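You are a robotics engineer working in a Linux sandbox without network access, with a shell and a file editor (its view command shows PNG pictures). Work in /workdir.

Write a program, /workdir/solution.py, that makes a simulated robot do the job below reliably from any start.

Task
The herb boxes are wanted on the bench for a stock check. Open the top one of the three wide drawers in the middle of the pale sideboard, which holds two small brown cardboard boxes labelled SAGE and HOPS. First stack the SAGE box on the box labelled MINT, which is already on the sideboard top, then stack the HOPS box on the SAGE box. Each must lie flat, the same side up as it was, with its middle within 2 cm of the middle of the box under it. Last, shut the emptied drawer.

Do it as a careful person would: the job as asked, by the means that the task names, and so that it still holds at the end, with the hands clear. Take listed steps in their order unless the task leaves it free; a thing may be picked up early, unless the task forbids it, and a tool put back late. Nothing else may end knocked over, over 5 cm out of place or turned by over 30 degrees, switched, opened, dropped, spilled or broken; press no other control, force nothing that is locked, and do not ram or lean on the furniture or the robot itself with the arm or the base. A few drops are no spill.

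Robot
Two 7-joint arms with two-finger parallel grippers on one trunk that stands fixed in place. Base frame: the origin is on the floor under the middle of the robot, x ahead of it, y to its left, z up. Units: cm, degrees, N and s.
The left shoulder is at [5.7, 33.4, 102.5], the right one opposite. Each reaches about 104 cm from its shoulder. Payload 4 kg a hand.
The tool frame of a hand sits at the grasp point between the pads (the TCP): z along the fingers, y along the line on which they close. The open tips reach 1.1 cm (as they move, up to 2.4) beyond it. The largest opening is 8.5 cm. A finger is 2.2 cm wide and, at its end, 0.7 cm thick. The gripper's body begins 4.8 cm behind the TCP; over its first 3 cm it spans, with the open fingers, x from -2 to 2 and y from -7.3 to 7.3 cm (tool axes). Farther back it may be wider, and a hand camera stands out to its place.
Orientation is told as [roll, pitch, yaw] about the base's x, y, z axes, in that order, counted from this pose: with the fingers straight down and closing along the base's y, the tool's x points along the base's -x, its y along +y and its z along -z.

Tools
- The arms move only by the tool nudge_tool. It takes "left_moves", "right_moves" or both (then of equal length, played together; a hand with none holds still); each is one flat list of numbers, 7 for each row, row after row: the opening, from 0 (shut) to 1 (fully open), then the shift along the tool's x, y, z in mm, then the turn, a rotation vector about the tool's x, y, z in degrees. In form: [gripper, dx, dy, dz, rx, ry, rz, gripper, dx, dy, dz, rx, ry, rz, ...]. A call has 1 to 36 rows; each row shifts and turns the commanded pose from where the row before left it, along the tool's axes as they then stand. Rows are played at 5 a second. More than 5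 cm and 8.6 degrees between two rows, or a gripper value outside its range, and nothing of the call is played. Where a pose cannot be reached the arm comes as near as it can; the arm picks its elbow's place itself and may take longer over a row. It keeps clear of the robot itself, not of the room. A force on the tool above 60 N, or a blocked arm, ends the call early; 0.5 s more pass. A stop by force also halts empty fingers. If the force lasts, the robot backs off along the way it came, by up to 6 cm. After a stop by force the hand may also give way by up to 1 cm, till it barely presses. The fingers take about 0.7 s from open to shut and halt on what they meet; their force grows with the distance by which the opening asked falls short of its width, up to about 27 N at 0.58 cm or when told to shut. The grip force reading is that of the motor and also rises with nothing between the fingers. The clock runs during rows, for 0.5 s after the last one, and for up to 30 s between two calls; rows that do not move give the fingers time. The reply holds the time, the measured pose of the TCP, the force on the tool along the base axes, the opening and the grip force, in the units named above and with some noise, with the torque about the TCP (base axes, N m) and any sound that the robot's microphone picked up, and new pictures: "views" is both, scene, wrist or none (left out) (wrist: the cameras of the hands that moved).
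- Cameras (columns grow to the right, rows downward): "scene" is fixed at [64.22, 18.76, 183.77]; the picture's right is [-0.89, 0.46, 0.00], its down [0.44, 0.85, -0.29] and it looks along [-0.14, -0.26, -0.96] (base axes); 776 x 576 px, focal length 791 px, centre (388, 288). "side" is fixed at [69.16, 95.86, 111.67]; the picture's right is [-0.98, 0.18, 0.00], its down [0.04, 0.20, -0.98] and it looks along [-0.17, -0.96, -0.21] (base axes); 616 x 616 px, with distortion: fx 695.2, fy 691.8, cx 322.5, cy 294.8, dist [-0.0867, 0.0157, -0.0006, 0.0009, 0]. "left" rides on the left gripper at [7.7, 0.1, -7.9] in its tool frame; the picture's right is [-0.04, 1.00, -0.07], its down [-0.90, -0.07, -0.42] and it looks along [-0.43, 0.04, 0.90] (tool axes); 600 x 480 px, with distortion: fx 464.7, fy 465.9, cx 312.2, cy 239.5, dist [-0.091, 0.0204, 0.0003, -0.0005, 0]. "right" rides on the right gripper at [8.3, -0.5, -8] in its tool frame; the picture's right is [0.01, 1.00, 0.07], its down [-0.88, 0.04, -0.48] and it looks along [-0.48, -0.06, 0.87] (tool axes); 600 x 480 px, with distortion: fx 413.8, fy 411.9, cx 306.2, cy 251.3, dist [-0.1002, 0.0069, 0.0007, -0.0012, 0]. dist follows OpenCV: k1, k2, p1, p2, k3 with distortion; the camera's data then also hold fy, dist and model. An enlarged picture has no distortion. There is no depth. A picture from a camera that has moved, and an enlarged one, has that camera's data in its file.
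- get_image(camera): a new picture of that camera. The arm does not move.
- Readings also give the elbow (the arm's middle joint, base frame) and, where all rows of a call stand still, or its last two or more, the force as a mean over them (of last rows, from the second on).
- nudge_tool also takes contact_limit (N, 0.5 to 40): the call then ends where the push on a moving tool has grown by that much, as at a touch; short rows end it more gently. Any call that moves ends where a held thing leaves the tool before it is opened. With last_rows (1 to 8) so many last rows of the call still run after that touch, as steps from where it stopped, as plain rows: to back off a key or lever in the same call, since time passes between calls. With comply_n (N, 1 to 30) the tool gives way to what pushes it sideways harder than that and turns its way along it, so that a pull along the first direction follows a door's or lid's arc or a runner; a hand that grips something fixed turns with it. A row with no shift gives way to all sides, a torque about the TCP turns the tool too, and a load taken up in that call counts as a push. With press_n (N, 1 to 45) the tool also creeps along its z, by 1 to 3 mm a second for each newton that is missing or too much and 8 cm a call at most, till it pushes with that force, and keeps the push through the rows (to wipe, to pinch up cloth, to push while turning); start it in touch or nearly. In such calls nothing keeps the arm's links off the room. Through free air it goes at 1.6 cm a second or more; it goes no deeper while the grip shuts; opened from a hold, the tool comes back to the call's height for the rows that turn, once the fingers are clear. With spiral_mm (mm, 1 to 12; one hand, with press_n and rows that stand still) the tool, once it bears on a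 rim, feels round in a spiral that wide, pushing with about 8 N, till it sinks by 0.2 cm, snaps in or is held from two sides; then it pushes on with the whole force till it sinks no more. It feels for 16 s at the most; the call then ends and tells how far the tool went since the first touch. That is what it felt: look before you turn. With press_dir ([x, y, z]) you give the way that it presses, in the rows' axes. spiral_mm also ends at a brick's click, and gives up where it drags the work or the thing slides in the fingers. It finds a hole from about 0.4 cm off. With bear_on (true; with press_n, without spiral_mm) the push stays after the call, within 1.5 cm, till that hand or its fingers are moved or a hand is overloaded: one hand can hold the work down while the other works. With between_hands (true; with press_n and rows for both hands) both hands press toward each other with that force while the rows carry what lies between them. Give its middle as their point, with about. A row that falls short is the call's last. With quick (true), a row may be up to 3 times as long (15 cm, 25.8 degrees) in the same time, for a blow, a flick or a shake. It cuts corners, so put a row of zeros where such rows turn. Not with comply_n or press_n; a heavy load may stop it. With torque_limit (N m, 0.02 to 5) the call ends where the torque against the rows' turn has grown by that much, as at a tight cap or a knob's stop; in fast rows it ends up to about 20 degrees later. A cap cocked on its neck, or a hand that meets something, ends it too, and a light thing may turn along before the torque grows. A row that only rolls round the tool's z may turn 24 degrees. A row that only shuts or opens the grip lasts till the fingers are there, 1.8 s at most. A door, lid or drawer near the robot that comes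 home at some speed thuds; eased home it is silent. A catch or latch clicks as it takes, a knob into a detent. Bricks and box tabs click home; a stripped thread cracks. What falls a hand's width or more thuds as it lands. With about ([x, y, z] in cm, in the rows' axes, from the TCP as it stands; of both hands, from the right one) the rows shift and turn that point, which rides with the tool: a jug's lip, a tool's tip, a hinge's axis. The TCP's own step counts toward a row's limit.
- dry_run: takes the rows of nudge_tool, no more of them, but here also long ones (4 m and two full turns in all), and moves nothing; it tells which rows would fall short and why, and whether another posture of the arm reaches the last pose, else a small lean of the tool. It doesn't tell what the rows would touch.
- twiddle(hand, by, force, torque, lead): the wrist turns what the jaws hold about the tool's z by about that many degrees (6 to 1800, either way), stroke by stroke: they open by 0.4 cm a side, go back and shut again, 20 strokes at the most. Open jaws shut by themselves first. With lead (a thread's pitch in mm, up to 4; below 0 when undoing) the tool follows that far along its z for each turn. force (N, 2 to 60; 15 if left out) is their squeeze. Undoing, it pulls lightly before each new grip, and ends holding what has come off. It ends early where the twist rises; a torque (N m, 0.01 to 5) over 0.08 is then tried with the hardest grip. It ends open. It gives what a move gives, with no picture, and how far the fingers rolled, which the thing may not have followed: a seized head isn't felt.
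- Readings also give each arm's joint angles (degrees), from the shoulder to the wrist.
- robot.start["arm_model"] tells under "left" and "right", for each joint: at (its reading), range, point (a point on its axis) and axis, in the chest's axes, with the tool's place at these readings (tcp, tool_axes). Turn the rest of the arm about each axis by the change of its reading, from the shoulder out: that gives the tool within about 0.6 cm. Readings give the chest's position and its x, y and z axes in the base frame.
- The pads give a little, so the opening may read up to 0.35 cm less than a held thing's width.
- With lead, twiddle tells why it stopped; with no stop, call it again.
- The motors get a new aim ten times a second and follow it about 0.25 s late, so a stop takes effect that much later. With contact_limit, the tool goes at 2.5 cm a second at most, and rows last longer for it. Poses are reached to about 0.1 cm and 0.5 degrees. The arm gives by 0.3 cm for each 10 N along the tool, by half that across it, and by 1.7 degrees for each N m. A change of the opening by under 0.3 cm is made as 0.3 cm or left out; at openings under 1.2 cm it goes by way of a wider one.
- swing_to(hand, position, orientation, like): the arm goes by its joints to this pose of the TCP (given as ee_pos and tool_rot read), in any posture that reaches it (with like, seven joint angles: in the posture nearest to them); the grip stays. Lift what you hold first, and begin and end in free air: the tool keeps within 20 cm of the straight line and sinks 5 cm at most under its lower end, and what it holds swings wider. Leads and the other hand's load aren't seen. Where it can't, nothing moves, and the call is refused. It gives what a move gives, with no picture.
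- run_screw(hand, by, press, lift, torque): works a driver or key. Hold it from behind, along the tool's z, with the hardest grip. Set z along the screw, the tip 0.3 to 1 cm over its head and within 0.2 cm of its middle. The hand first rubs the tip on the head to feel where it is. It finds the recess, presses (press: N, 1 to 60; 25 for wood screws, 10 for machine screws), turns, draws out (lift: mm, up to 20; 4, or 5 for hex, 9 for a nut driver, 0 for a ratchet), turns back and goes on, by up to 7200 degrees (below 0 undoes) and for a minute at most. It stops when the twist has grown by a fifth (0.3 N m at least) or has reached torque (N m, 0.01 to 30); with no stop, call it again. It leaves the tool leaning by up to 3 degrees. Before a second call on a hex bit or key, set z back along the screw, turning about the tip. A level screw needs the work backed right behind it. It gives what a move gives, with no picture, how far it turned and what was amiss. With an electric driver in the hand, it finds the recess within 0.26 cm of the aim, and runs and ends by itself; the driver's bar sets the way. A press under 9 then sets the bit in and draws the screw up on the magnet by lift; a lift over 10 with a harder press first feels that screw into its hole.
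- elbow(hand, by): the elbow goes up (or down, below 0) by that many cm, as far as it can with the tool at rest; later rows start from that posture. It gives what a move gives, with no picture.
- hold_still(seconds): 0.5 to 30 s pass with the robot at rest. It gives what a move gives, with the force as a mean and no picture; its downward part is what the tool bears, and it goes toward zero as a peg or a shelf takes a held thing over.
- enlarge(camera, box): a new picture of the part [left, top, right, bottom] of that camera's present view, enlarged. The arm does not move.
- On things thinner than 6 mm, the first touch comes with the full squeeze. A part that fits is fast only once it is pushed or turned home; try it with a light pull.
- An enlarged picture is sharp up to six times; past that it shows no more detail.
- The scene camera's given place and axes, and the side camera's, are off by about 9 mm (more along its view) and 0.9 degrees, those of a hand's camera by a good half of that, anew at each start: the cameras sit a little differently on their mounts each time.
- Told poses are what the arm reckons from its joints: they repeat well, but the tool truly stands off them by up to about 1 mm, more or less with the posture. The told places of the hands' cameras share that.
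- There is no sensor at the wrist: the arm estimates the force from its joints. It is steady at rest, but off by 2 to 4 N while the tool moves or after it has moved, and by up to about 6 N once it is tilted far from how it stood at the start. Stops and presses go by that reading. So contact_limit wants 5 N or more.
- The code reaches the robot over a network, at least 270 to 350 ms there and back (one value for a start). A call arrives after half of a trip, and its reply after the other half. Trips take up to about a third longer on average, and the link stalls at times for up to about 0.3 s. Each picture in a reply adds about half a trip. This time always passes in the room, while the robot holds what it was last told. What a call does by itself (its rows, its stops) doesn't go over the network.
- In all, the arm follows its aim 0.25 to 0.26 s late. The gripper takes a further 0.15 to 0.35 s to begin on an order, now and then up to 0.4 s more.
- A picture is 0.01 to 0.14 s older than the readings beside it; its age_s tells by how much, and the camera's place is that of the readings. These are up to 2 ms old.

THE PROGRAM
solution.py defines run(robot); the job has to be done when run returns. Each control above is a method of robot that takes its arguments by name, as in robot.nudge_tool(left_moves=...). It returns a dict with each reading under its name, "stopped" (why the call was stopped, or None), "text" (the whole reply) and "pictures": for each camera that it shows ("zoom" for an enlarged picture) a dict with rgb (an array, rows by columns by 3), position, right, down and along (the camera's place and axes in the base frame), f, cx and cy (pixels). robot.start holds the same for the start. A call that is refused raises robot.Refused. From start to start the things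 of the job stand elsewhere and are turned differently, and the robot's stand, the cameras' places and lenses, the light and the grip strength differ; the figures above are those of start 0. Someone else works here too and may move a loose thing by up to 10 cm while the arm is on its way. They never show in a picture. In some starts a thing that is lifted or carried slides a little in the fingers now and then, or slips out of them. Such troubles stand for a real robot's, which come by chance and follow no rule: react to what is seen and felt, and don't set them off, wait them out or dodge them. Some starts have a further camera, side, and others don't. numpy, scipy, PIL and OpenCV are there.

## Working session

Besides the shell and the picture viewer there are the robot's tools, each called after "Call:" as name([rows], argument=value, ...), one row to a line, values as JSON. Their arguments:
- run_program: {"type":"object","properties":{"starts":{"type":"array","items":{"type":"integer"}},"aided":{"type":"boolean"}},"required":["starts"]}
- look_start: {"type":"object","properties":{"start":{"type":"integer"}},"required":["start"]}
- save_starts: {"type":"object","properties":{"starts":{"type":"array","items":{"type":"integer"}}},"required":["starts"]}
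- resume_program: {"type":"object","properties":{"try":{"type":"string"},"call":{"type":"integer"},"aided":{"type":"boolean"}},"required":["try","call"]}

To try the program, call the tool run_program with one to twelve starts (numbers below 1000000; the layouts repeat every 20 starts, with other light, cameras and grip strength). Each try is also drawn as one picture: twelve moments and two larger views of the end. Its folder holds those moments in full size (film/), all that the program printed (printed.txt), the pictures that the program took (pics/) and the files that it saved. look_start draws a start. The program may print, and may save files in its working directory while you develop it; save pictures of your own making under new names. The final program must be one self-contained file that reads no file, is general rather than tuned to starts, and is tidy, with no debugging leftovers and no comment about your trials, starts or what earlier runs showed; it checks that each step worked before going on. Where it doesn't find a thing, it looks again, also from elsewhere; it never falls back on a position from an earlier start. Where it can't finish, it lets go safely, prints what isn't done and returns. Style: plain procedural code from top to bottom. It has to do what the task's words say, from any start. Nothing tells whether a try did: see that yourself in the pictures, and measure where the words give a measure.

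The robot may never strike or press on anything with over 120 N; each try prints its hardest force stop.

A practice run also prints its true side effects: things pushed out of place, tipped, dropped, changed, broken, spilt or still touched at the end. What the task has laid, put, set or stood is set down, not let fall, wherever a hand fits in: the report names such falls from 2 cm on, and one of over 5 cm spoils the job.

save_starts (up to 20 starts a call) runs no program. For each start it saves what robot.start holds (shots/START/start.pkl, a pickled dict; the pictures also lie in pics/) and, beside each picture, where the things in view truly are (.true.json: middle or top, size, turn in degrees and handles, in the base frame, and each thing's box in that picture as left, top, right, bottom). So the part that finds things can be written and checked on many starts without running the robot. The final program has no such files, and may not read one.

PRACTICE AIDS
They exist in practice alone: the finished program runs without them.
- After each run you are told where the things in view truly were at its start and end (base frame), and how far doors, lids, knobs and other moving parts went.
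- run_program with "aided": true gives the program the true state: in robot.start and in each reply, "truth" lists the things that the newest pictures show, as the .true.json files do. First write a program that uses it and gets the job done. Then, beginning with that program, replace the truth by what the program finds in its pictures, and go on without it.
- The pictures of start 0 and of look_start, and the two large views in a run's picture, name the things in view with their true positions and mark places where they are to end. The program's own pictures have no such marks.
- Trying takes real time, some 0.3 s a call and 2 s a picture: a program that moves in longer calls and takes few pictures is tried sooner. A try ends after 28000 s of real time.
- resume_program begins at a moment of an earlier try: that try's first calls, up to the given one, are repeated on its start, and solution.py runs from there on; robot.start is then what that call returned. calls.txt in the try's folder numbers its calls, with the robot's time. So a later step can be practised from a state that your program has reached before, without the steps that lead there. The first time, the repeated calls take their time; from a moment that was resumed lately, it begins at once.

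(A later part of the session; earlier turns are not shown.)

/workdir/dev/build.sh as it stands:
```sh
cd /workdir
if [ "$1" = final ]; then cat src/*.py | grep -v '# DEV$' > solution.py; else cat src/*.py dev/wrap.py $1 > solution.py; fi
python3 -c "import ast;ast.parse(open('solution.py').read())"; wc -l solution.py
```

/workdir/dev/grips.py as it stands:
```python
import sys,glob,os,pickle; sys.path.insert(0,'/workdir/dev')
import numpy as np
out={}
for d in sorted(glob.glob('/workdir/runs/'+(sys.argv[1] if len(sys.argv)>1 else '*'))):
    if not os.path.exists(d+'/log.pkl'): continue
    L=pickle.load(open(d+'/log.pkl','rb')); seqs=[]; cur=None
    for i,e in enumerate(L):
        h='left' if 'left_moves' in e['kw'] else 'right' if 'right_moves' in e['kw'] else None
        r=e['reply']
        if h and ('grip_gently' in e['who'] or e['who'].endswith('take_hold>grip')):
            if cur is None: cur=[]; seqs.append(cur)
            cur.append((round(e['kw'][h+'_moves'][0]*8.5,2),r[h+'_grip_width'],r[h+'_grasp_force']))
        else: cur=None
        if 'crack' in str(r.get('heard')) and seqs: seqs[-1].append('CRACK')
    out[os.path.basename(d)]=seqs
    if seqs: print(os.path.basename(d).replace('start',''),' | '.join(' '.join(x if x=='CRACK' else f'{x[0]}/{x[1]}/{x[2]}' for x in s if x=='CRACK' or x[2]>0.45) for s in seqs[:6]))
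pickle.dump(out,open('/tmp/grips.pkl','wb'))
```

View /tmp/ends2.png

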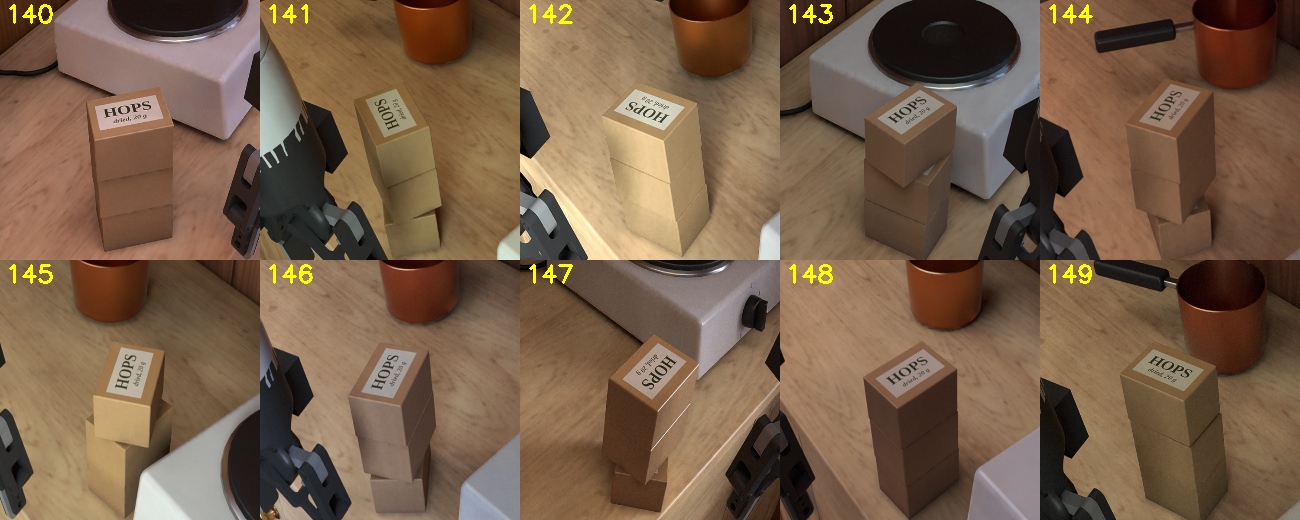

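View /tmp/s146.png

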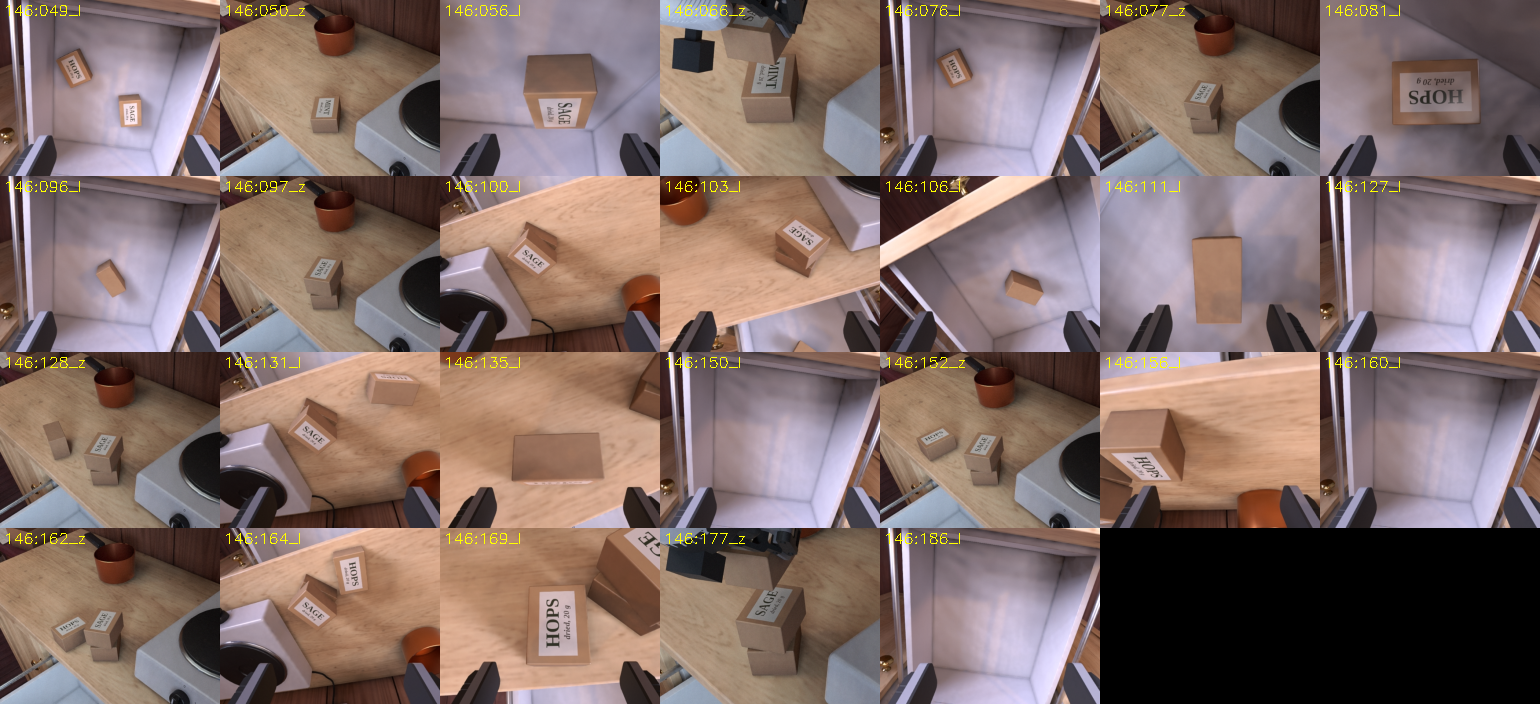

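View /tmp/sA.png

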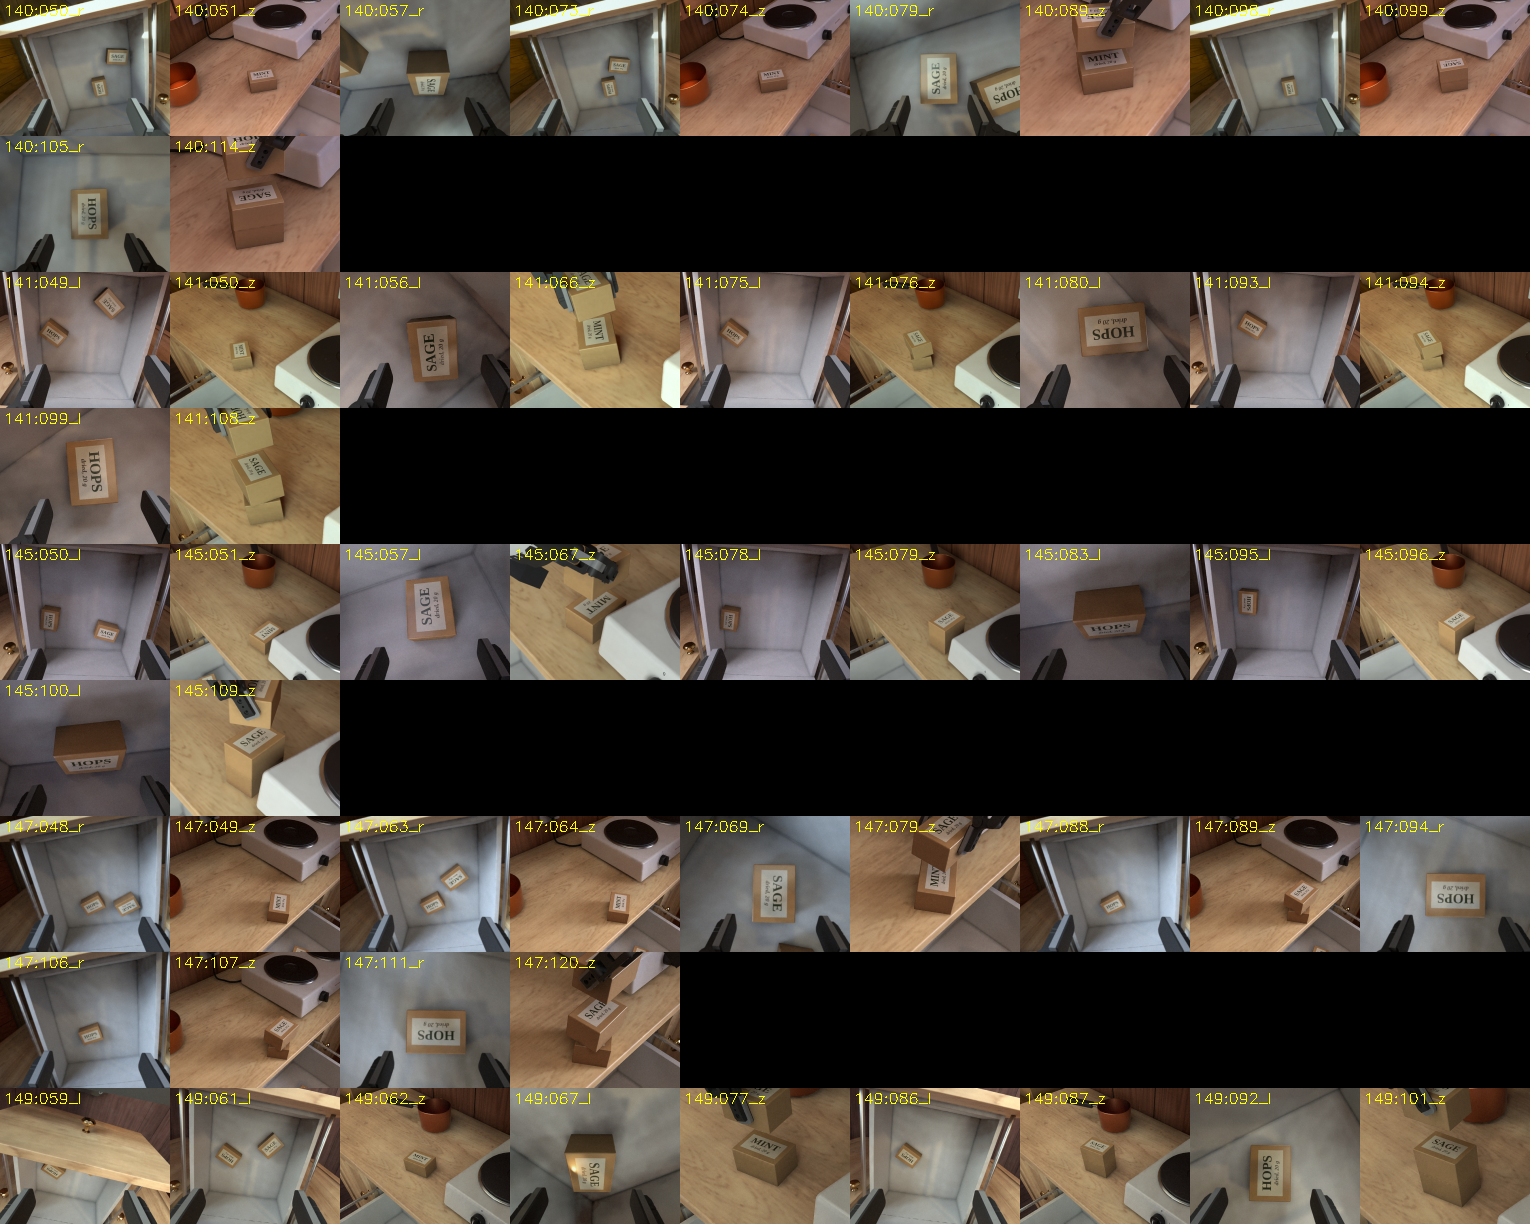

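View /tmp/sB.png

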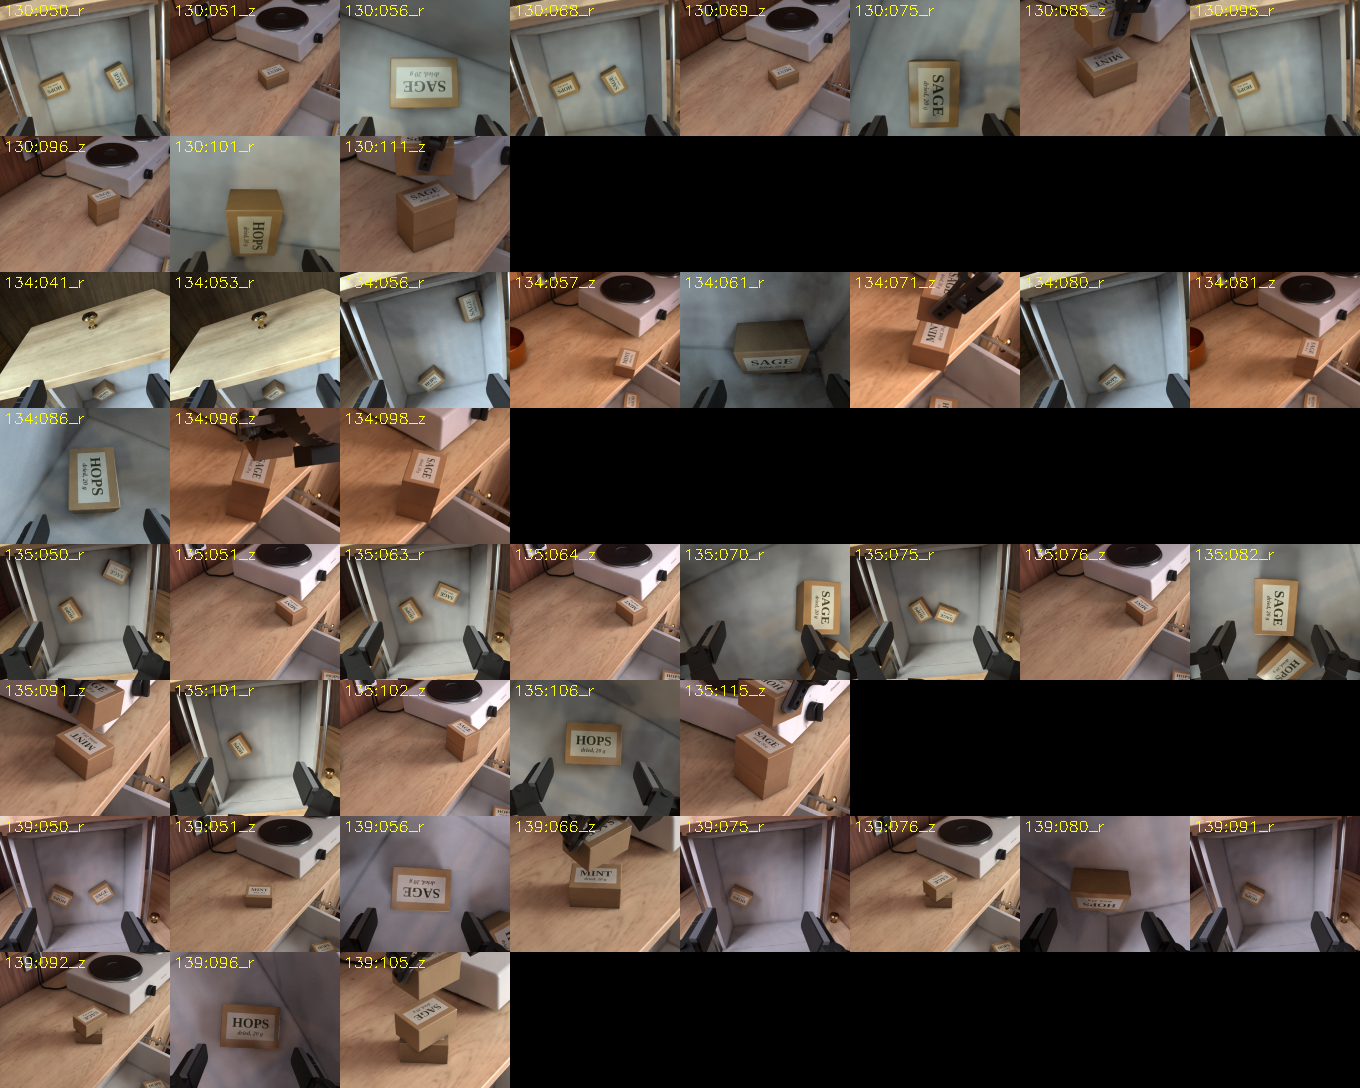

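```bash
cd /workdir && python3 - <<'E'
import glob,re
for pat in ('019_*','020_*','028_*','030_*','031_*'):
    for d in sorted(glob.glob('runs/'+pat)):
        fs=[f.split('/')[-1][:-4].split('_') for f in sorted(glob.glob(d+'/pics/*.png'))]
        fs=[(int(n),c) for n,c in fs if int(n)>22]
        z=next((i for i,f in enumerate(fs) if f[1]=='zoom' and f[0]>35),len(fs)); fs=fs[z:-3]
        g=[b[0]-a[0] for a,b,c in zip(fs,fs[1:],fs[2:]) if a[1]!='zoom' and b[1]!='zoom' and c[1]=='zoom' and c[0]-b[0]<=2 and b[0]-a[0]>8]
        print(d[5:].replace('start',''),g,end='; ')
    print()
E
grep -h -B3 'left the' runs/01[5-8]_*/log.txt runs/021_*/log.txt | grep -o '^[0-9]* [a-z_>]* \|w [0-9.]* [0-9.]*\|STOP.*' | paste -sd' ' | sed 's/) [0-9]/)\n&/g' | cut -c1-330 | head -12; cmp solution.py dev/final_v3.py && echo final in place
```

```text
019_100 []; 019_101 []; 019_102 []; 019_103 []; 019_104 []; 019_105 []; 019_106 []; 019_107 []; 019_108 []; 019_109 [19]; 
020_110 []; 020_111 [21]; 020_112 [13]; 020_113 []; 020_114 [14, 18, 17, 18, 19, 9]; 020_115 []; 020_116 [15]; 020_117 [18, 15, 20, 14]; 020_118 [22, 20, 19]; 020_119 []; 
028_120 []; 028_121 []; 028_122 []; 028_123 [13, 17]; 028_124 []; 028_125 []; 028_126 []; 028_127 []; 028_128 []; 028_129 []; 
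030_130 [12]; 030_131 [17]; 030_132 []; 030_133 [13, 11]; 030_134 []; 030_135 []; 030_136 []; 030_137 []; 030_138 [19, 17]; 030_139 [11]; 
031_140 [16]; 031_141 [13]; 031_142 []; 031_143 []; 031_144 []; 031_145 [12]; 031_146 [15, 16, 15]; 031_147 [12]; 031_148 []; 031_149 []; 
48 stack_boxes>move_box>take_hold>grip_gently>grip  w 5.76 0.0 49 stack_boxes>move_box>take_hold>grip_gently>grip  w 5.36 6.4 50 stack_boxes>move_box>glide  w 5.36 7.1 51 stack_boxes>move_box>glide  w 5.0 0.0 STOP', 'stopped in row 7 (left hand): the held thing left the tool; the commanded pose is now the ') {'heard': 'thud', 's
final in place
```

```bash
cd /workdir && cat dev/src_v4/*.py dev/wrap.py > solution.py && grep -c 'step by step' solution.py
```

```text
1
```

Call:
run_program(starts=[130,139,141,145,147])

```text
start 130: the program ran to its end; ended at 259 s after 97 calls; force stops 0; side effects: none; picture: runs/032_start130/film.png
truly, at the start (base frame, cm): top sideboard drawer middle [68.9, 0.8, 68.0], slid to 5.0 (shut 0.0, open 34.8); dried herb box middle [74.9, 9.9, 63.8], turned -165.0 degrees; dried herb box middle [67.7, 1.2, 88.3], turned 58.0 degrees; dried herb box middle [72.8, -9.9, 63.8], turned -82.0 degrees; left hot plate heat dial middle [62.4, -21.3, 90.6], turned to 210.0 degrees (shut 210.0, open 0.0)
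truly, at the end (base frame, cm): top sideboard drawer middle [73.8, 0.4, 68.0], slid to -0.0 (shut 0.0, open 34.8); dried herb box middle [67.6, 1.4, 92.3], turned 58.0 degrees; dried herb box middle [67.7, 1.2, 88.3], turned 58.0 degrees; dried herb box middle [67.8, 1.7, 96.3], turned 28.0 degrees; left hot plate heat dial middle [62.4, -21.3, 90.6], turned to 210.0 degrees (shut 210.0, open 0.0)
truly, parts that move: top sideboard drawer slides from 0 (shut) to 348 (open) mm: 50 at the start, -0 to 332.4 on the way, -0 at the end; left hot plate heat dial turns from 210 (shut) to 0 (open) degrees: 210 at the start, 210 to 210 on the way, 210 at the end; corks drawer slides from 0 (shut) to 125 (open) mm: 0 at the start, 0 to 0 on the way, 0 at the end; vials drawer slides from 0 (shut) to 125 (open) mm: 0 at the start, 0 to 0 on the way, 0 at the end; caps drawer slides from 0 (shut) to 125 (open) mm: 0 at the start, 0 to 0 on the way, 0 at the end; droppers drawer slides from 0 (shut) to 125 (open) mm: 0 at the start, 0 to 0 on the way, 0 at the end; mint drawer slides from 0 (shut) to 125 (open) mm: 0 at the start, 0 to 0 on the way, 0 at the end; right hot plate heat dial turns from 210 (shut) to 0 (open) degrees: 210 at the start, 210 to 210 on the way, 210 at the end
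Done: SAGE is on MINT, HOPS is on SAGE and the drawer is shut.

start 139: the program ran to its end; ended at 308 s after 109 calls; force stops 0; side effects: none; picture: runs/032_start139/film.png
truly, at the start (base frame, cm): top sideboard drawer middle [83.1, -7.2, 67.9], slid to 0.0 (shut 0.0, open 34.8); dried herb box middle [78.5, -3.4, 88.2], turned -143.0 degrees; left hot plate heat dial middle [74.3, -30.0, 90.5], turned to 210.0 degrees (shut 210.0, open 0.0)
truly, at the end (base frame, cm): top sideboard drawer middle [83.1, -7.2, 67.9], slid to -0.0 (shut 0.0, open 34.8); dried herb box middle [78.5, -3.5, 92.2], turned 81.0 degrees; dried herb box middle [78.4, -3.4, 88.2], turned -143.0 degrees; dried herb box middle [78.5, -3.4, 96.2], turned -99.0 degrees; left hot plate heat dial middle [74.3, -30.0, 90.5], turned to 210.0 degrees (shut 210.0, open 0.0)
truly, parts that move: top sideboard drawer slides from 0 (shut) to 348 (open) mm: 0 at the start, 0 to 334 on the way, -0 at the end; left hot plate heat dial turns from 210 (shut) to 0 (open) degrees: 210 at the start, 210 to 210 on the way, 210 at the end; corks drawer slides from 0 (shut) to 125 (open) mm: 0 at the start, 0 to 0 on the way, 0 at the end; vials drawer slides from 0 (shut) to 125 (open) mm: 0 at the start, 0 to 0 on the way, 0 at the end; caps drawer slides from 0 (shut) to 125 (open) mm: 0 at the start, 0 to 0 on the way, 0 at the end; mint drawer slides from 0 (shut) to 125 (open) mm: 0 at the start, 0 to 0 on the way, 0 at the end; middle sideboard drawer slides from 0 (shut) to 348 (open) mm: 0 at the start, 0 to 0 on the way, 0 at the end; left sideboard door turns from 0 (shut) to 108 (open) degrees: 0 at the start, 0 to 0 on the way, 0 at the end
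Done: SAGE is on MINT, HOPS is on SAGE and the drawer is shut.

start 141: the program ran to its end; ended at 257 s after 95 calls; force stops 0; side effects: none; picture: runs/032_start141/film.png
truly, at the start (base frame, cm): top sideboard drawer middle [66.8, -5.6, 66.9], slid to 5.44 (shut 0.0, open 34.8); dried herb box middle [62.8, 0.5, 62.7], turned -129.0 degrees; dried herb box middle [64.2, -2.0, 87.2], turned -120.0 degrees; dried herb box middle [74.0, -15.5, 62.7], turned 56.0 degrees; left hot plate heat dial middle [63.4, -28.3, 89.5], turned to 210.0 degrees (shut 210.0, open 0.0); right hot plate heat dial middle [64.2, -51.3, 89.5], turned to 210.0 degrees (shut 210.0, open 0.0)
truly, at the end (base frame, cm): top sideboard drawer middle [72.2, -5.4, 66.9], slid to -0.0 (shut 0.0, open 34.8); dried herb box middle [64.2, -2.0, 91.2], turned -105.0 degrees; dried herb box middle [64.3, -1.9, 87.2], turned -120.0 degrees; dried herb box middle [64.1, -2.2, 95.2], turned 75.0 degrees; right hot plate heat dial middle [64.2, -51.3, 89.5], turned to 210.0 degrees (shut 210.0, open 0.0); left hot plate heat dial middle [63.4, -28.3, 89.5], turned to 210.0 degrees (shut 210.0, open 0.0); hot plate middle [77.9, -39.3, 89.4], turned -88.0 degrees
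truly, parts that move: top sideboard drawer slides from 0 (shut) to 348 (open) mm: 54.4 at the start, -0 to 324.1 on the way, -0 at the end; left hot plate heat dial turns from 210 (shut) to 0 (open) degrees: 210 at the start, 210 to 210 on the way, 210 at the end; right hot plate heat dial turns from 210 (shut) to 0 (open) degrees: 210 at the start, 210 to 210 on the way, 210 at the end; corks drawer slides from 0 (shut) to 125 (open) mm: 0 at the start, 0 to 0 on the way, 0 at the end; vials drawer slides from 0 (shut) to 125 (open) mm: 0 at the start, 0 to 0 on the way, 0 at the end; caps drawer slides from 0 (shut) to 125 (open) mm: 0 at the start, 0 to 0 on the way, 0 at the end; droppers drawer slides from 0 (shut) to 125 (open) mm: 0 at the start, 0 to 0 on the way, 0 at the end; mint drawer slides from 0 (shut) to 125 (open) mm: 0 at the start, 0 to 0 on the way, 0 at the end
Done: SAGE is on MINT, HOPS is on SAGE and the drawer is shut.

start 145: the program ran to its end; ended at 349 s after 112 calls; force stops 0; side effects: none; picture: runs/032_start145/film.png
truly, at the start (base frame, cm): top sideboard drawer middle [80.9, 11.1, 68.5], slid to 3.61 (shut 0.0, open 34.8); dried herb box middle [93.9, 19.9, 64.3], turned 82.0 degrees; dried herb box middle [80.2, 5.6, 88.8], turned -165.0 degrees; dried herb box middle [91.9, 0.2, 64.3], turned -2.0 degrees; left hot plate heat dial middle [77.1, -11.8, 91.1], turned to 210.0 degrees (shut 210.0, open 0.0); right hot plate heat dial middle [79.4, -34.7, 91.1], turned to 210.0 degrees (shut 210.0, open 0.0)
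truly, at the end (base frame, cm): top sideboard drawer middle [84.5, 11.5, 68.5], slid to -0.0 (shut 0.0, open 34.8); dried herb box middle [80.0, 5.5, 92.8], turned 16.0 degrees; dried herb box middle [80.2, 5.6, 88.8], turned -165.0 degrees; dried herb box middle [79.8, 5.4, 96.8], turned 45.0 degrees; right hot plate heat dial middle [79.4, -34.7, 91.1], turned to 210.0 degrees (shut 210.0, open 0.0); left hot plate heat dial middle [77.1, -11.8, 91.1], turned to 210.0 degrees (shut 210.0, open 0.0); hot plate middle [92.3, -21.9, 91.0], turned -84.0 degrees
truly, parts that move: top sideboard drawer slides from 0 (shut) to 348 (open) mm: 36.1 at the start, -0 to 332.6 on the way, -0 at the end; left hot plate heat dial turns from 210 (shut) to 0 (open) degrees: 210 at the start, 210 to 210 on the way, 210 at the end; right hot plate heat dial turns from 210 (shut) to 0 (open) degrees: 210 at the start, 210 to 210 on the way, 210 at the end; corks drawer slides from 0 (shut) to 125 (open) mm: 0 at the start, 0 to 0 on the way, 0 at the end; vials drawer slides from 0 (shut) to 125 (open) mm: 0 at the start, 0 to 0 on the way, 0 at the end; caps drawer slides from 0 (shut) to 125 (open) mm: 0 at the start, 0 to 0 on the way, 0 at the end; mint drawer slides from 0 (shut) to 125 (open) mm: 0 at the start, 0 to 0 on the way, 0 at the end; droppers drawer slides from 0 (shut) to 125 (open) mm: 0 at the start, 0 to 0 on the way, 0 at the end
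Done: SAGE is on MINT, HOPS is on SAGE and the drawer is shut.

start 147: the program ran to its end; ended at 305 s after 104 calls; force stops 0; side effects: none; picture: runs/032_start147/film.png
truly, at the start (base frame, cm): top sideboard drawer middle [73.9, 2.8, 68.4], slid to 5.11 (shut 0.0, open 34.8); dried herb box middle [67.7, 6.6, 88.7], turned -58.0 degrees; left hot plate heat dial middle [68.4, -19.4, 91.0], turned to 210.0 degrees (shut 210.0, open 0.0); right hot plate heat dial middle [67.3, -42.4, 91.0], turned to 210.0 degrees (shut 210.0, open 0.0)
truly, at the end (base frame, cm): top sideboard drawer middle [79.0, 2.6, 68.4], slid to -0.0 (shut 0.0, open 34.8); dried herb box middle [67.7, 6.6, 92.7], turned -88.0 degrees; dried herb box middle [67.6, 6.6, 88.7], turned -58.0 degrees; dried herb box middle [67.8, 6.7, 96.7], turned 92.0 degrees; left hot plate heat dial middle [68.4, -19.4, 91.0], turned to 210.0 degrees (shut 210.0, open 0.0)
truly, parts that move: top sideboard drawer slides from 0 (shut) to 348 (open) mm: 51.1 at the start, -0 to 328.5 on the way, -0 at the end; left hot plate heat dial turns from 210 (shut) to 0 (open) degrees: 210 at the start, 210 to 210 on the way, 210 at the end; right hot plate heat dial turns from 210 (shut) to 0 (open) degrees: 210 at the start, 210 to 210 on the way, 210 at the end; corks drawer slides from 0 (shut) to 125 (open) mm: 0 at the start, 0 to 0 on the way, 0 at the end; vials drawer slides from 0 (shut) to 125 (open) mm: 0 at the start, 0 to 0 on the way, 0 at the end; caps drawer slides from 0 (shut) to 125 (open) mm: 0 at the start, 0 to 0 on the way, 0 at the end; droppers drawer slides from 0 (shut) to 125 (open) mm: 0 at the start, 0 to 0 on the way, 0 at the end; middle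 sideboard drawer slides from 0 (shut) to 348 (open) mm: 0 at the start, 0 to 0 on the way, 0 at the end
Done: SAGE is on MINT, HOPS is on SAGE and the drawer is shut.
```

```bash
cd /workdir && cp dev/final_v3.py solution.py; for d in runs/032_*; do echo "== $d"; grep -h -B2 'left the' $d/log.txt | grep -o '^[0-9]* \|w [0-9.]* [0-9.]*\|STOP.\{60\}\|heard.\{10\}' | paste -sd' ' | cut -c1-420; done
```

```text
== runs/032_start130

== runs/032_start139

== runs/032_start141

== runs/032_start145
48  w 5.32 12.3 49  w 5.32 12.2 50  w 4.96 0.0 STOP', 'stopped in row 6 (left hand): the held thing left the to heard': 'thud', w 6 
== runs/032_start147
```

```bash
cd /workdir && python3 dev/grips.py '032_*'; grep 'move_box' runs/032_start139/log.txt | awk '{print $1,$2}' FS=' ' > /tmp/a; grep 'move_box' runs/032_start139/log.txt | grep -o '^[0-9]* \| w [0-9.]* [0-9.]*\|heard.\{10\}' | paste -sd' ' | cut -c1-1100; bash dev/build.sh
```

```text
032_130 7.16/7.36/5.9 7.03/7.36/7.4 | 5.43/5.47/1.4 5.14/5.41/6.5
032_139 7.17/7.35/5.9 7.02/7.28/10.6 | 7.17/7.28/24.4 | 7.17/7.35/6.6 7.02/7.2/4.6
032_141 5.44/5.52/0.8 5.16/5.39/6.3 5.06/5.36/9.6 | 7.17/7.32/6.1 6.99/7.28/9.3
032_145 5.16/5.36/7.8 5.03/5.32/12.3 | 5.16/5.36/9.6 | 7.16/7.32/7.3 6.99/7.28/10.6
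032_147 5.16/5.4/8.8 | 7.16/7.36/7.1 7.03/7.32/9.2
39   w 8.53 0.0 40   w 8.53 0.0 41  42   w 8.53 0.0 43   w 8.53 0.1 44   w 7.85 0.1 45   w 7.53 0.2 46   w 7.35 5.9 47   w 7.72 0.1 48   w 7.28 10.6 49   w 7.28 11.2 50   w 7.28 10.7 51   w 7.28 10.8 52  53   w 7.28 10.8 54   w 7.28 10.9 55   w 7.28 10.7 56   w 8.53 0.0 57   w 8.53 0.0 61   w 8.53 0.0 62   w 8.53 0.0 63  64   w 8.53 0.1 65   w 8.53 0.1 66   w 7.85 0.0 67   w 7.53 0.1 68   w 7.28 24.4 69   w 8.53 0.0 70   w 8.53 0.0 71   w 8.53 0.1 75   w 8.53 0.1 76   w 8.53 0.0 77  78   w 8.53 0.1 79   w 8.53 0.1 80   w 7.85 0.0 81   w 7.53 0.0 82   w 7.35 6.6 83   w 7.72 0.2 84   w 7.2 4.6 85   w 7.2 4.5 86   w 7.2 4.2 87   w 7.2 4.5 88  89   w 7.2 4.0 90   w 7.2 4.5 91   w 8.53 0.1 92   w 8.53 0.0
1612 solution.py
```

Call:
run_program(starts=[130,141,146,147])

```text
start 130: the program ran to its end; ended at 309 s after 111 calls; force stops 0; side effects: none; picture: runs/033_start130/film.png
truly, at the start (base frame, cm): top sideboard drawer middle [68.9, 0.8, 68.0], slid to 5.0 (shut 0.0, open 34.8); dried herb box middle [74.9, 9.9, 63.8], turned -165.0 degrees; dried herb box middle [67.7, 1.2, 88.3], turned 58.0 degrees; dried herb box middle [72.8, -9.9, 63.8], turned -82.0 degrees; left hot plate heat dial middle [62.4, -21.3, 90.6], turned to 210.0 degrees (shut 210.0, open 0.0)
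truly, at the end (base frame, cm): top sideboard drawer middle [73.8, 0.4, 68.0], slid to -0.0 (shut 0.0, open 34.8); dried herb box middle [67.8, 1.2, 92.3], turned 59.0 degrees; dried herb box middle [67.8, 1.2, 88.3], turned 58.0 degrees; dried herb box middle [67.7, 1.5, 96.3], turned 59.0 degrees; left hot plate heat dial middle [62.4, -21.3, 90.6], turned to 210.0 degrees (shut 210.0, open 0.0)
truly, parts that move: top sideboard drawer slides from 0 (shut) to 348 (open) mm: 50 at the start, -0 to 333.3 on the way, -0 at the end; left hot plate heat dial turns from 210 (shut) to 0 (open) degrees: 210 at the start, 210 to 210 on the way, 210 at the end; corks drawer slides from 0 (shut) to 125 (open) mm: 0 at the start, 0 to 0 on the way, 0 at the end; vials drawer slides from 0 (shut) to 125 (open) mm: 0 at the start, 0 to 0 on the way, 0 at the end; caps drawer slides from 0 (shut) to 125 (open) mm: 0 at the start, 0 to 0 on the way, 0 at the end; droppers drawer slides from 0 (shut) to 125 (open) mm: 0 at the start, 0 to 0 on the way, 0 at the end; mint drawer slides from 0 (shut) to 125 (open) mm: 0 at the start, 0 to 0 on the way, 0 at the end; right hot plate heat dial turns from 210 (shut) to 0 (open) degrees: 210 at the start, 210 to 210 on the way, 210 at the end
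Done: SAGE is on MINT, HOPS is on SAGE and the drawer is shut.

start 141: the program ran to its end; ended at 238 s after 90 calls; force stops 0; side effects: none; picture: runs/033_start141/film.png
truly, at the start (base frame, cm): top sideboard drawer middle [66.8, -5.6, 66.9], slid to 5.44 (shut 0.0, open 34.8); dried herb box middle [62.8, 0.5, 62.7], turned -129.0 degrees; dried herb box middle [64.2, -2.0, 87.2], turned -120.0 degrees; dried herb box middle [74.0, -15.5, 62.7], turned 56.0 degrees; left hot plate heat dial middle [63.4, -28.3, 89.5], turned to 210.0 degrees (shut 210.0, open 0.0); right hot plate heat dial middle [64.2, -51.3, 89.5], turned to 210.0 degrees (shut 210.0, open 0.0)
truly, at the end (base frame, cm): top sideboard drawer middle [72.2, -5.4, 66.9], slid to -0.0 (shut 0.0, open 34.8); dried herb box middle [64.3, -2.2, 91.2], turned -105.0 degrees; dried herb box middle [64.2, -2.0, 87.2], turned -120.0 degrees; dried herb box middle [64.3, -2.4, 95.2], turned 75.0 degrees; right hot plate heat dial middle [64.2, -51.3, 89.5], turned to 210.0 degrees (shut 210.0, open 0.0); left hot plate heat dial middle [63.4, -28.3, 89.5], turned to 210.0 degrees (shut 210.0, open 0.0); hot plate middle [77.9, -39.3, 89.4], turned -88.0 degrees
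truly, parts that move: top sideboard drawer slides from 0 (shut) to 348 (open) mm: 54.4 at the start, -0 to 323.7 on the way, -0 at the end; left hot plate heat dial turns from 210 (shut) to 0 (open) degrees: 210 at the start, 210 to 210 on the way, 210 at the end; right hot plate heat dial turns from 210 (shut) to 0 (open) degrees: 210 at the start, 210 to 210 on the way, 210 at the end; corks drawer slides from 0 (shut) to 125 (open) mm: 0 at the start, 0 to 0 on the way, 0 at the end; vials drawer slides from 0 (shut) to 125 (open) mm: 0 at the start, 0 to 0 on the way, 0 at the end; caps drawer slides from 0 (shut) to 125 (open) mm: 0 at the start, 0 to 0 on the way, 0 at the end; droppers drawer slides from 0 (shut) to 125 (open) mm: 0 at the start, 0 to 0 on the way, 0 at the end; mint drawer slides from 0 (shut) to 125 (open) mm: 0 at the start, 0 to 0 on the way, 0 at the end
Done: SAGE is on MINT, HOPS is on SAGE and the drawer is shut.

start 146: the program ran to its end; ended at 250 s after 91 calls; force stops 0; side effects: none; picture: runs/033_start146/film.png
truly, at the start (base frame, cm): top sideboard drawer middle [80.3, 5.5, 67.9], slid to 0.0 (shut 0.0, open 34.8); dried herb box middle [73.4, 4.3, 88.2], turned -131.0 degrees; left hot plate heat dial middle [72.8, -17.8, 90.5], turned to 210.0 degrees (shut 210.0, open 0.0)
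truly, at the end (base frame, cm): top sideboard drawer middle [80.3, 5.5, 67.9], slid to -0.0 (shut 0.0, open 34.8); dried herb box middle [73.5, 4.1, 92.2], turned 34.0 degrees; dried herb box middle [73.4, 4.3, 88.2], turned -131.0 degrees; dried herb box middle [73.3, 4.1, 96.2], turned 34.0 degrees; right hot plate heat dial middle [74.8, -40.7, 90.5], turned to 210.0 degrees (shut 210.0, open 0.0); left hot plate heat dial middle [72.8, -17.8, 90.5], turned to 210.0 degrees (shut 210.0, open 0.0); hot plate middle [87.8, -27.9, 90.4], turned -85.0 degrees
truly, parts that move: top sideboard drawer slides from 0 (shut) to 348 (open) mm: 0 at the start, 0 to 332.4 on the way, -0 at the end; left hot plate heat dial turns from 210 (shut) to 0 (open) degrees: 210 at the start, 210 to 210 on the way, 210 at the end; right hot plate heat dial turns from 210 (shut) to 0 (open) degrees: 210 at the start, 210 to 210 on the way, 210 at the end; corks drawer slides from 0 (shut) to 125 (open) mm: 0 at the start, 0 to 0 on the way, 0 at the end; vials drawer slides from 0 (shut) to 125 (open) mm: 0 at the start, 0 to 0 on the way, 0 at the end; middle sideboard drawer slides from 0 (shut) to 348 (open) mm: 0 at the start, 0 to 0 on the way, 0 at the end; left sideboard door turns from 0 (shut) to 108 (open) degrees: 0 at the start, 0 to 0 on the way, 0 at the end; right sideboard door turns from 0 (shut) to 108 (open) degrees: 0 at the start, 0 to 0 on the way, 0 at the end
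Done: SAGE is on MINT, HOPS is on SAGE and the drawer is shut.

start 147: the program ran to its end; ended at 312 s after 101 calls; force stops 0; side effects: none; picture: runs/033_start147/film.png
truly, at the start (base frame, cm): top sideboard drawer middle [73.9, 2.8, 68.4], slid to 5.11 (shut 0.0, open 34.8); dried herb box middle [67.7, 6.6, 88.7], turned -58.0 degrees; left hot plate heat dial middle [68.4, -19.4, 91.0], turned to 210.0 degrees (shut 210.0, open 0.0); right hot plate heat dial middle [67.3, -42.4, 91.0], turned to 210.0 degrees (shut 210.0, open 0.0)
truly, at the end (base frame, cm): top sideboard drawer middle [79.0, 2.6, 68.4], slid to -0.0 (shut 0.0, open 34.8); dried herb box middle [67.6, 6.7, 92.7], turned -88.0 degrees; dried herb box middle [67.7, 6.6, 88.7], turned -58.0 degrees; dried herb box middle [67.6, 6.7, 96.7], turned 92.0 degrees; left hot plate heat dial middle [68.4, -19.4, 91.0], turned to 210.0 degrees (shut 210.0, open 0.0)
truly, parts that move: top sideboard drawer slides from 0 (shut) to 348 (open) mm: 51.1 at the start, -0 to 328.6 on the way, -0 at the end; left hot plate heat dial turns from 210 (shut) to 0 (open) degrees: 210 at the start, 210 to 210 on the way, 210 at the end; right hot plate heat dial turns from 210 (shut) to 0 (open) degrees: 210 at the start, 210 to 210 on the way, 210 at the end; corks drawer slides from 0 (shut) to 125 (open) mm: 0 at the start, 0 to 0 on the way, 0 at the end; vials drawer slides from 0 (shut) to 125 (open) mm: 0 at the start, 0 to 0 on the way, 0 at the end; caps drawer slides from 0 (shut) to 125 (open) mm: 0 at the start, 0 to 0 on the way, 0 at the end; droppers drawer slides from 0 (shut) to 125 (open) mm: 0 at the start, 0 to 0 on the way, 0 at the end; middle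 sideboard drawer slides from 0 (shut) to 348 (open) mm: 0 at the start, 0 to 0 on the way, 0 at the end
Done: SAGE is on MINT, HOPS is on SAGE and the drawer is shut.
```

```bash
cd /workdir && cp dev/final_v3.py solution.py; python3 dev/grips.py '033_*'; for d in runs/033_*; do echo "== $d"; grep 'move_box' $d/log.txt | grep -o '^[0-9]* \| w [0-9.]* [0-9.]*\|left the to\|heard.\{10\}' | paste -sd' ' | sed 's/   w /:/g' | cut -c1-800; done
```

```text
033_130 7.03/7.36/7.2 | 5.03/5.36/9.5 | 5.03/5.36/9.0
033_141 5.03/5.36/9.1 | 7.03/7.28/9.4
033_146 5.03/5.36/9.1 | 7.03/7.32/8.8
033_147 5.03/5.36/11.7 | 7.03/7.36/8.8
== runs/033_start130
39:8.51 0.0 40:8.51 0.2 41  42:8.51 0.2 43:8.51 0.1 44:7.84 0.1 45:7.36 7.2 46:7.36 7.2 47:7.36 6.9 48:7.36 7.1 49  50:7.36 7.0 51:7.33 8.9 52:7.33 7.6 53:8.51 0.2 54:8.51 0.0 59:8.51 0.1 60:8.13 0.0 61:8.13 0.0 62  63:8.13 0.1 64:8.13 0.0 65:5.84 0.0 66:5.36 9.5 67:5.36 9.6 68:5.36 9.7 69:4.96 0.1 left the to heard': 'thud', left the to 70:4.96 0.0 71:4.96 0.0 76:8.51 0.0 77:8.13 0.0 78:8.13 0.1 79  80:8.13 0.0 81:8.13 0.1 82:5.84 0.0 83:5.36 9.0 84:5.36 9.1 85:5.36 9.4 86:5.36 9.3 87  88:5.36 9.7 89:5.36 9.4 90:5.36 9.6 91:7.33 0.1 92:7.33 0.0
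== runs/033_start141
38:8.53 0.1 39:8.12 0.0 40:8.12 0.1 41  42:8.12 0.1 43:8.12 0.0 44:5.83 0.0 45:5.36 9.1 46:5.33 9.5 47:5.33 9.0 48:5.33 9.4 49  50:5.33 8.9 51:5.36 9.5 52:7.28 0.1 53:7.28 0.1 58:8.53 0.0 59:8.53 0.1 60  61:8.53 0.1 62:8.53 0.0 63:7.84 0.0 64:7.28 9.4 65:7.28 8.6 66:7.28 8.2 67:7.28 9.0 68  69:7.28 8.7 70:7.28 8.8 71:7.28 8.8 72:8.53 0.0 73:8.53 0.0
== runs/033_start146
38:8.52 0.1 39:8.12 0.0 40:8.12 0.1 41  42:8.12 0.0 43:8.12 0.0 44:5.84 0.0 45:5.36 9.1 46:5.36 9.5 47:5.36 8.9 48:5.36 8.9 49  50:5.36 9.4 51:5.36 9.2 52:7.28 0.0 53:7.28 0.0 58:8.48 0.0 59:8.48 0.1 60  61:8.48 0.0 62:8.48 0.1 63:7.8 0.0 64:7.32 8.8 65:7.44 0.2 66:7.32 7.8 67:7.32 8.0 68  69:7.32 8.2 70:7.32 8.7 71:7.32 8.3 72:8.52 0.0 73:8.52 0.1
== runs/033_start147
49:8.48 0.1 50:8.08 0.2 51:8.08 0.0 52  53:8.08 0.0 54:8.08 0.0 55:5.8 0.0 56:5.36 11.7 57:5.36 11.6 58:5.36 11.6 59:5.36 11.7 60  61:5.36 11.9 62:5.36 12.2 63:7.28 0.0 64:7.28 0.0 70:8.52 0.0 71:8.52 0.1 72  73:8.52 0.1 74:8.52 0.0 75:7.84 0.1 76:7.36 8.8 77:7.32 8.6 78:7.32 8.7 79:7.32 7.9 80  81:7.32 8.5 82:7.36 8.3 83:8.48 0.1 84:8.48 0.1
```

```bash
cd /workdir && cmp solution.py dev/final_v3.py && echo clean final in place; grep -n 'dbg\|DEV\|pickle\|open(\|truth' solution.py | head
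```

```text
clean final in place
```

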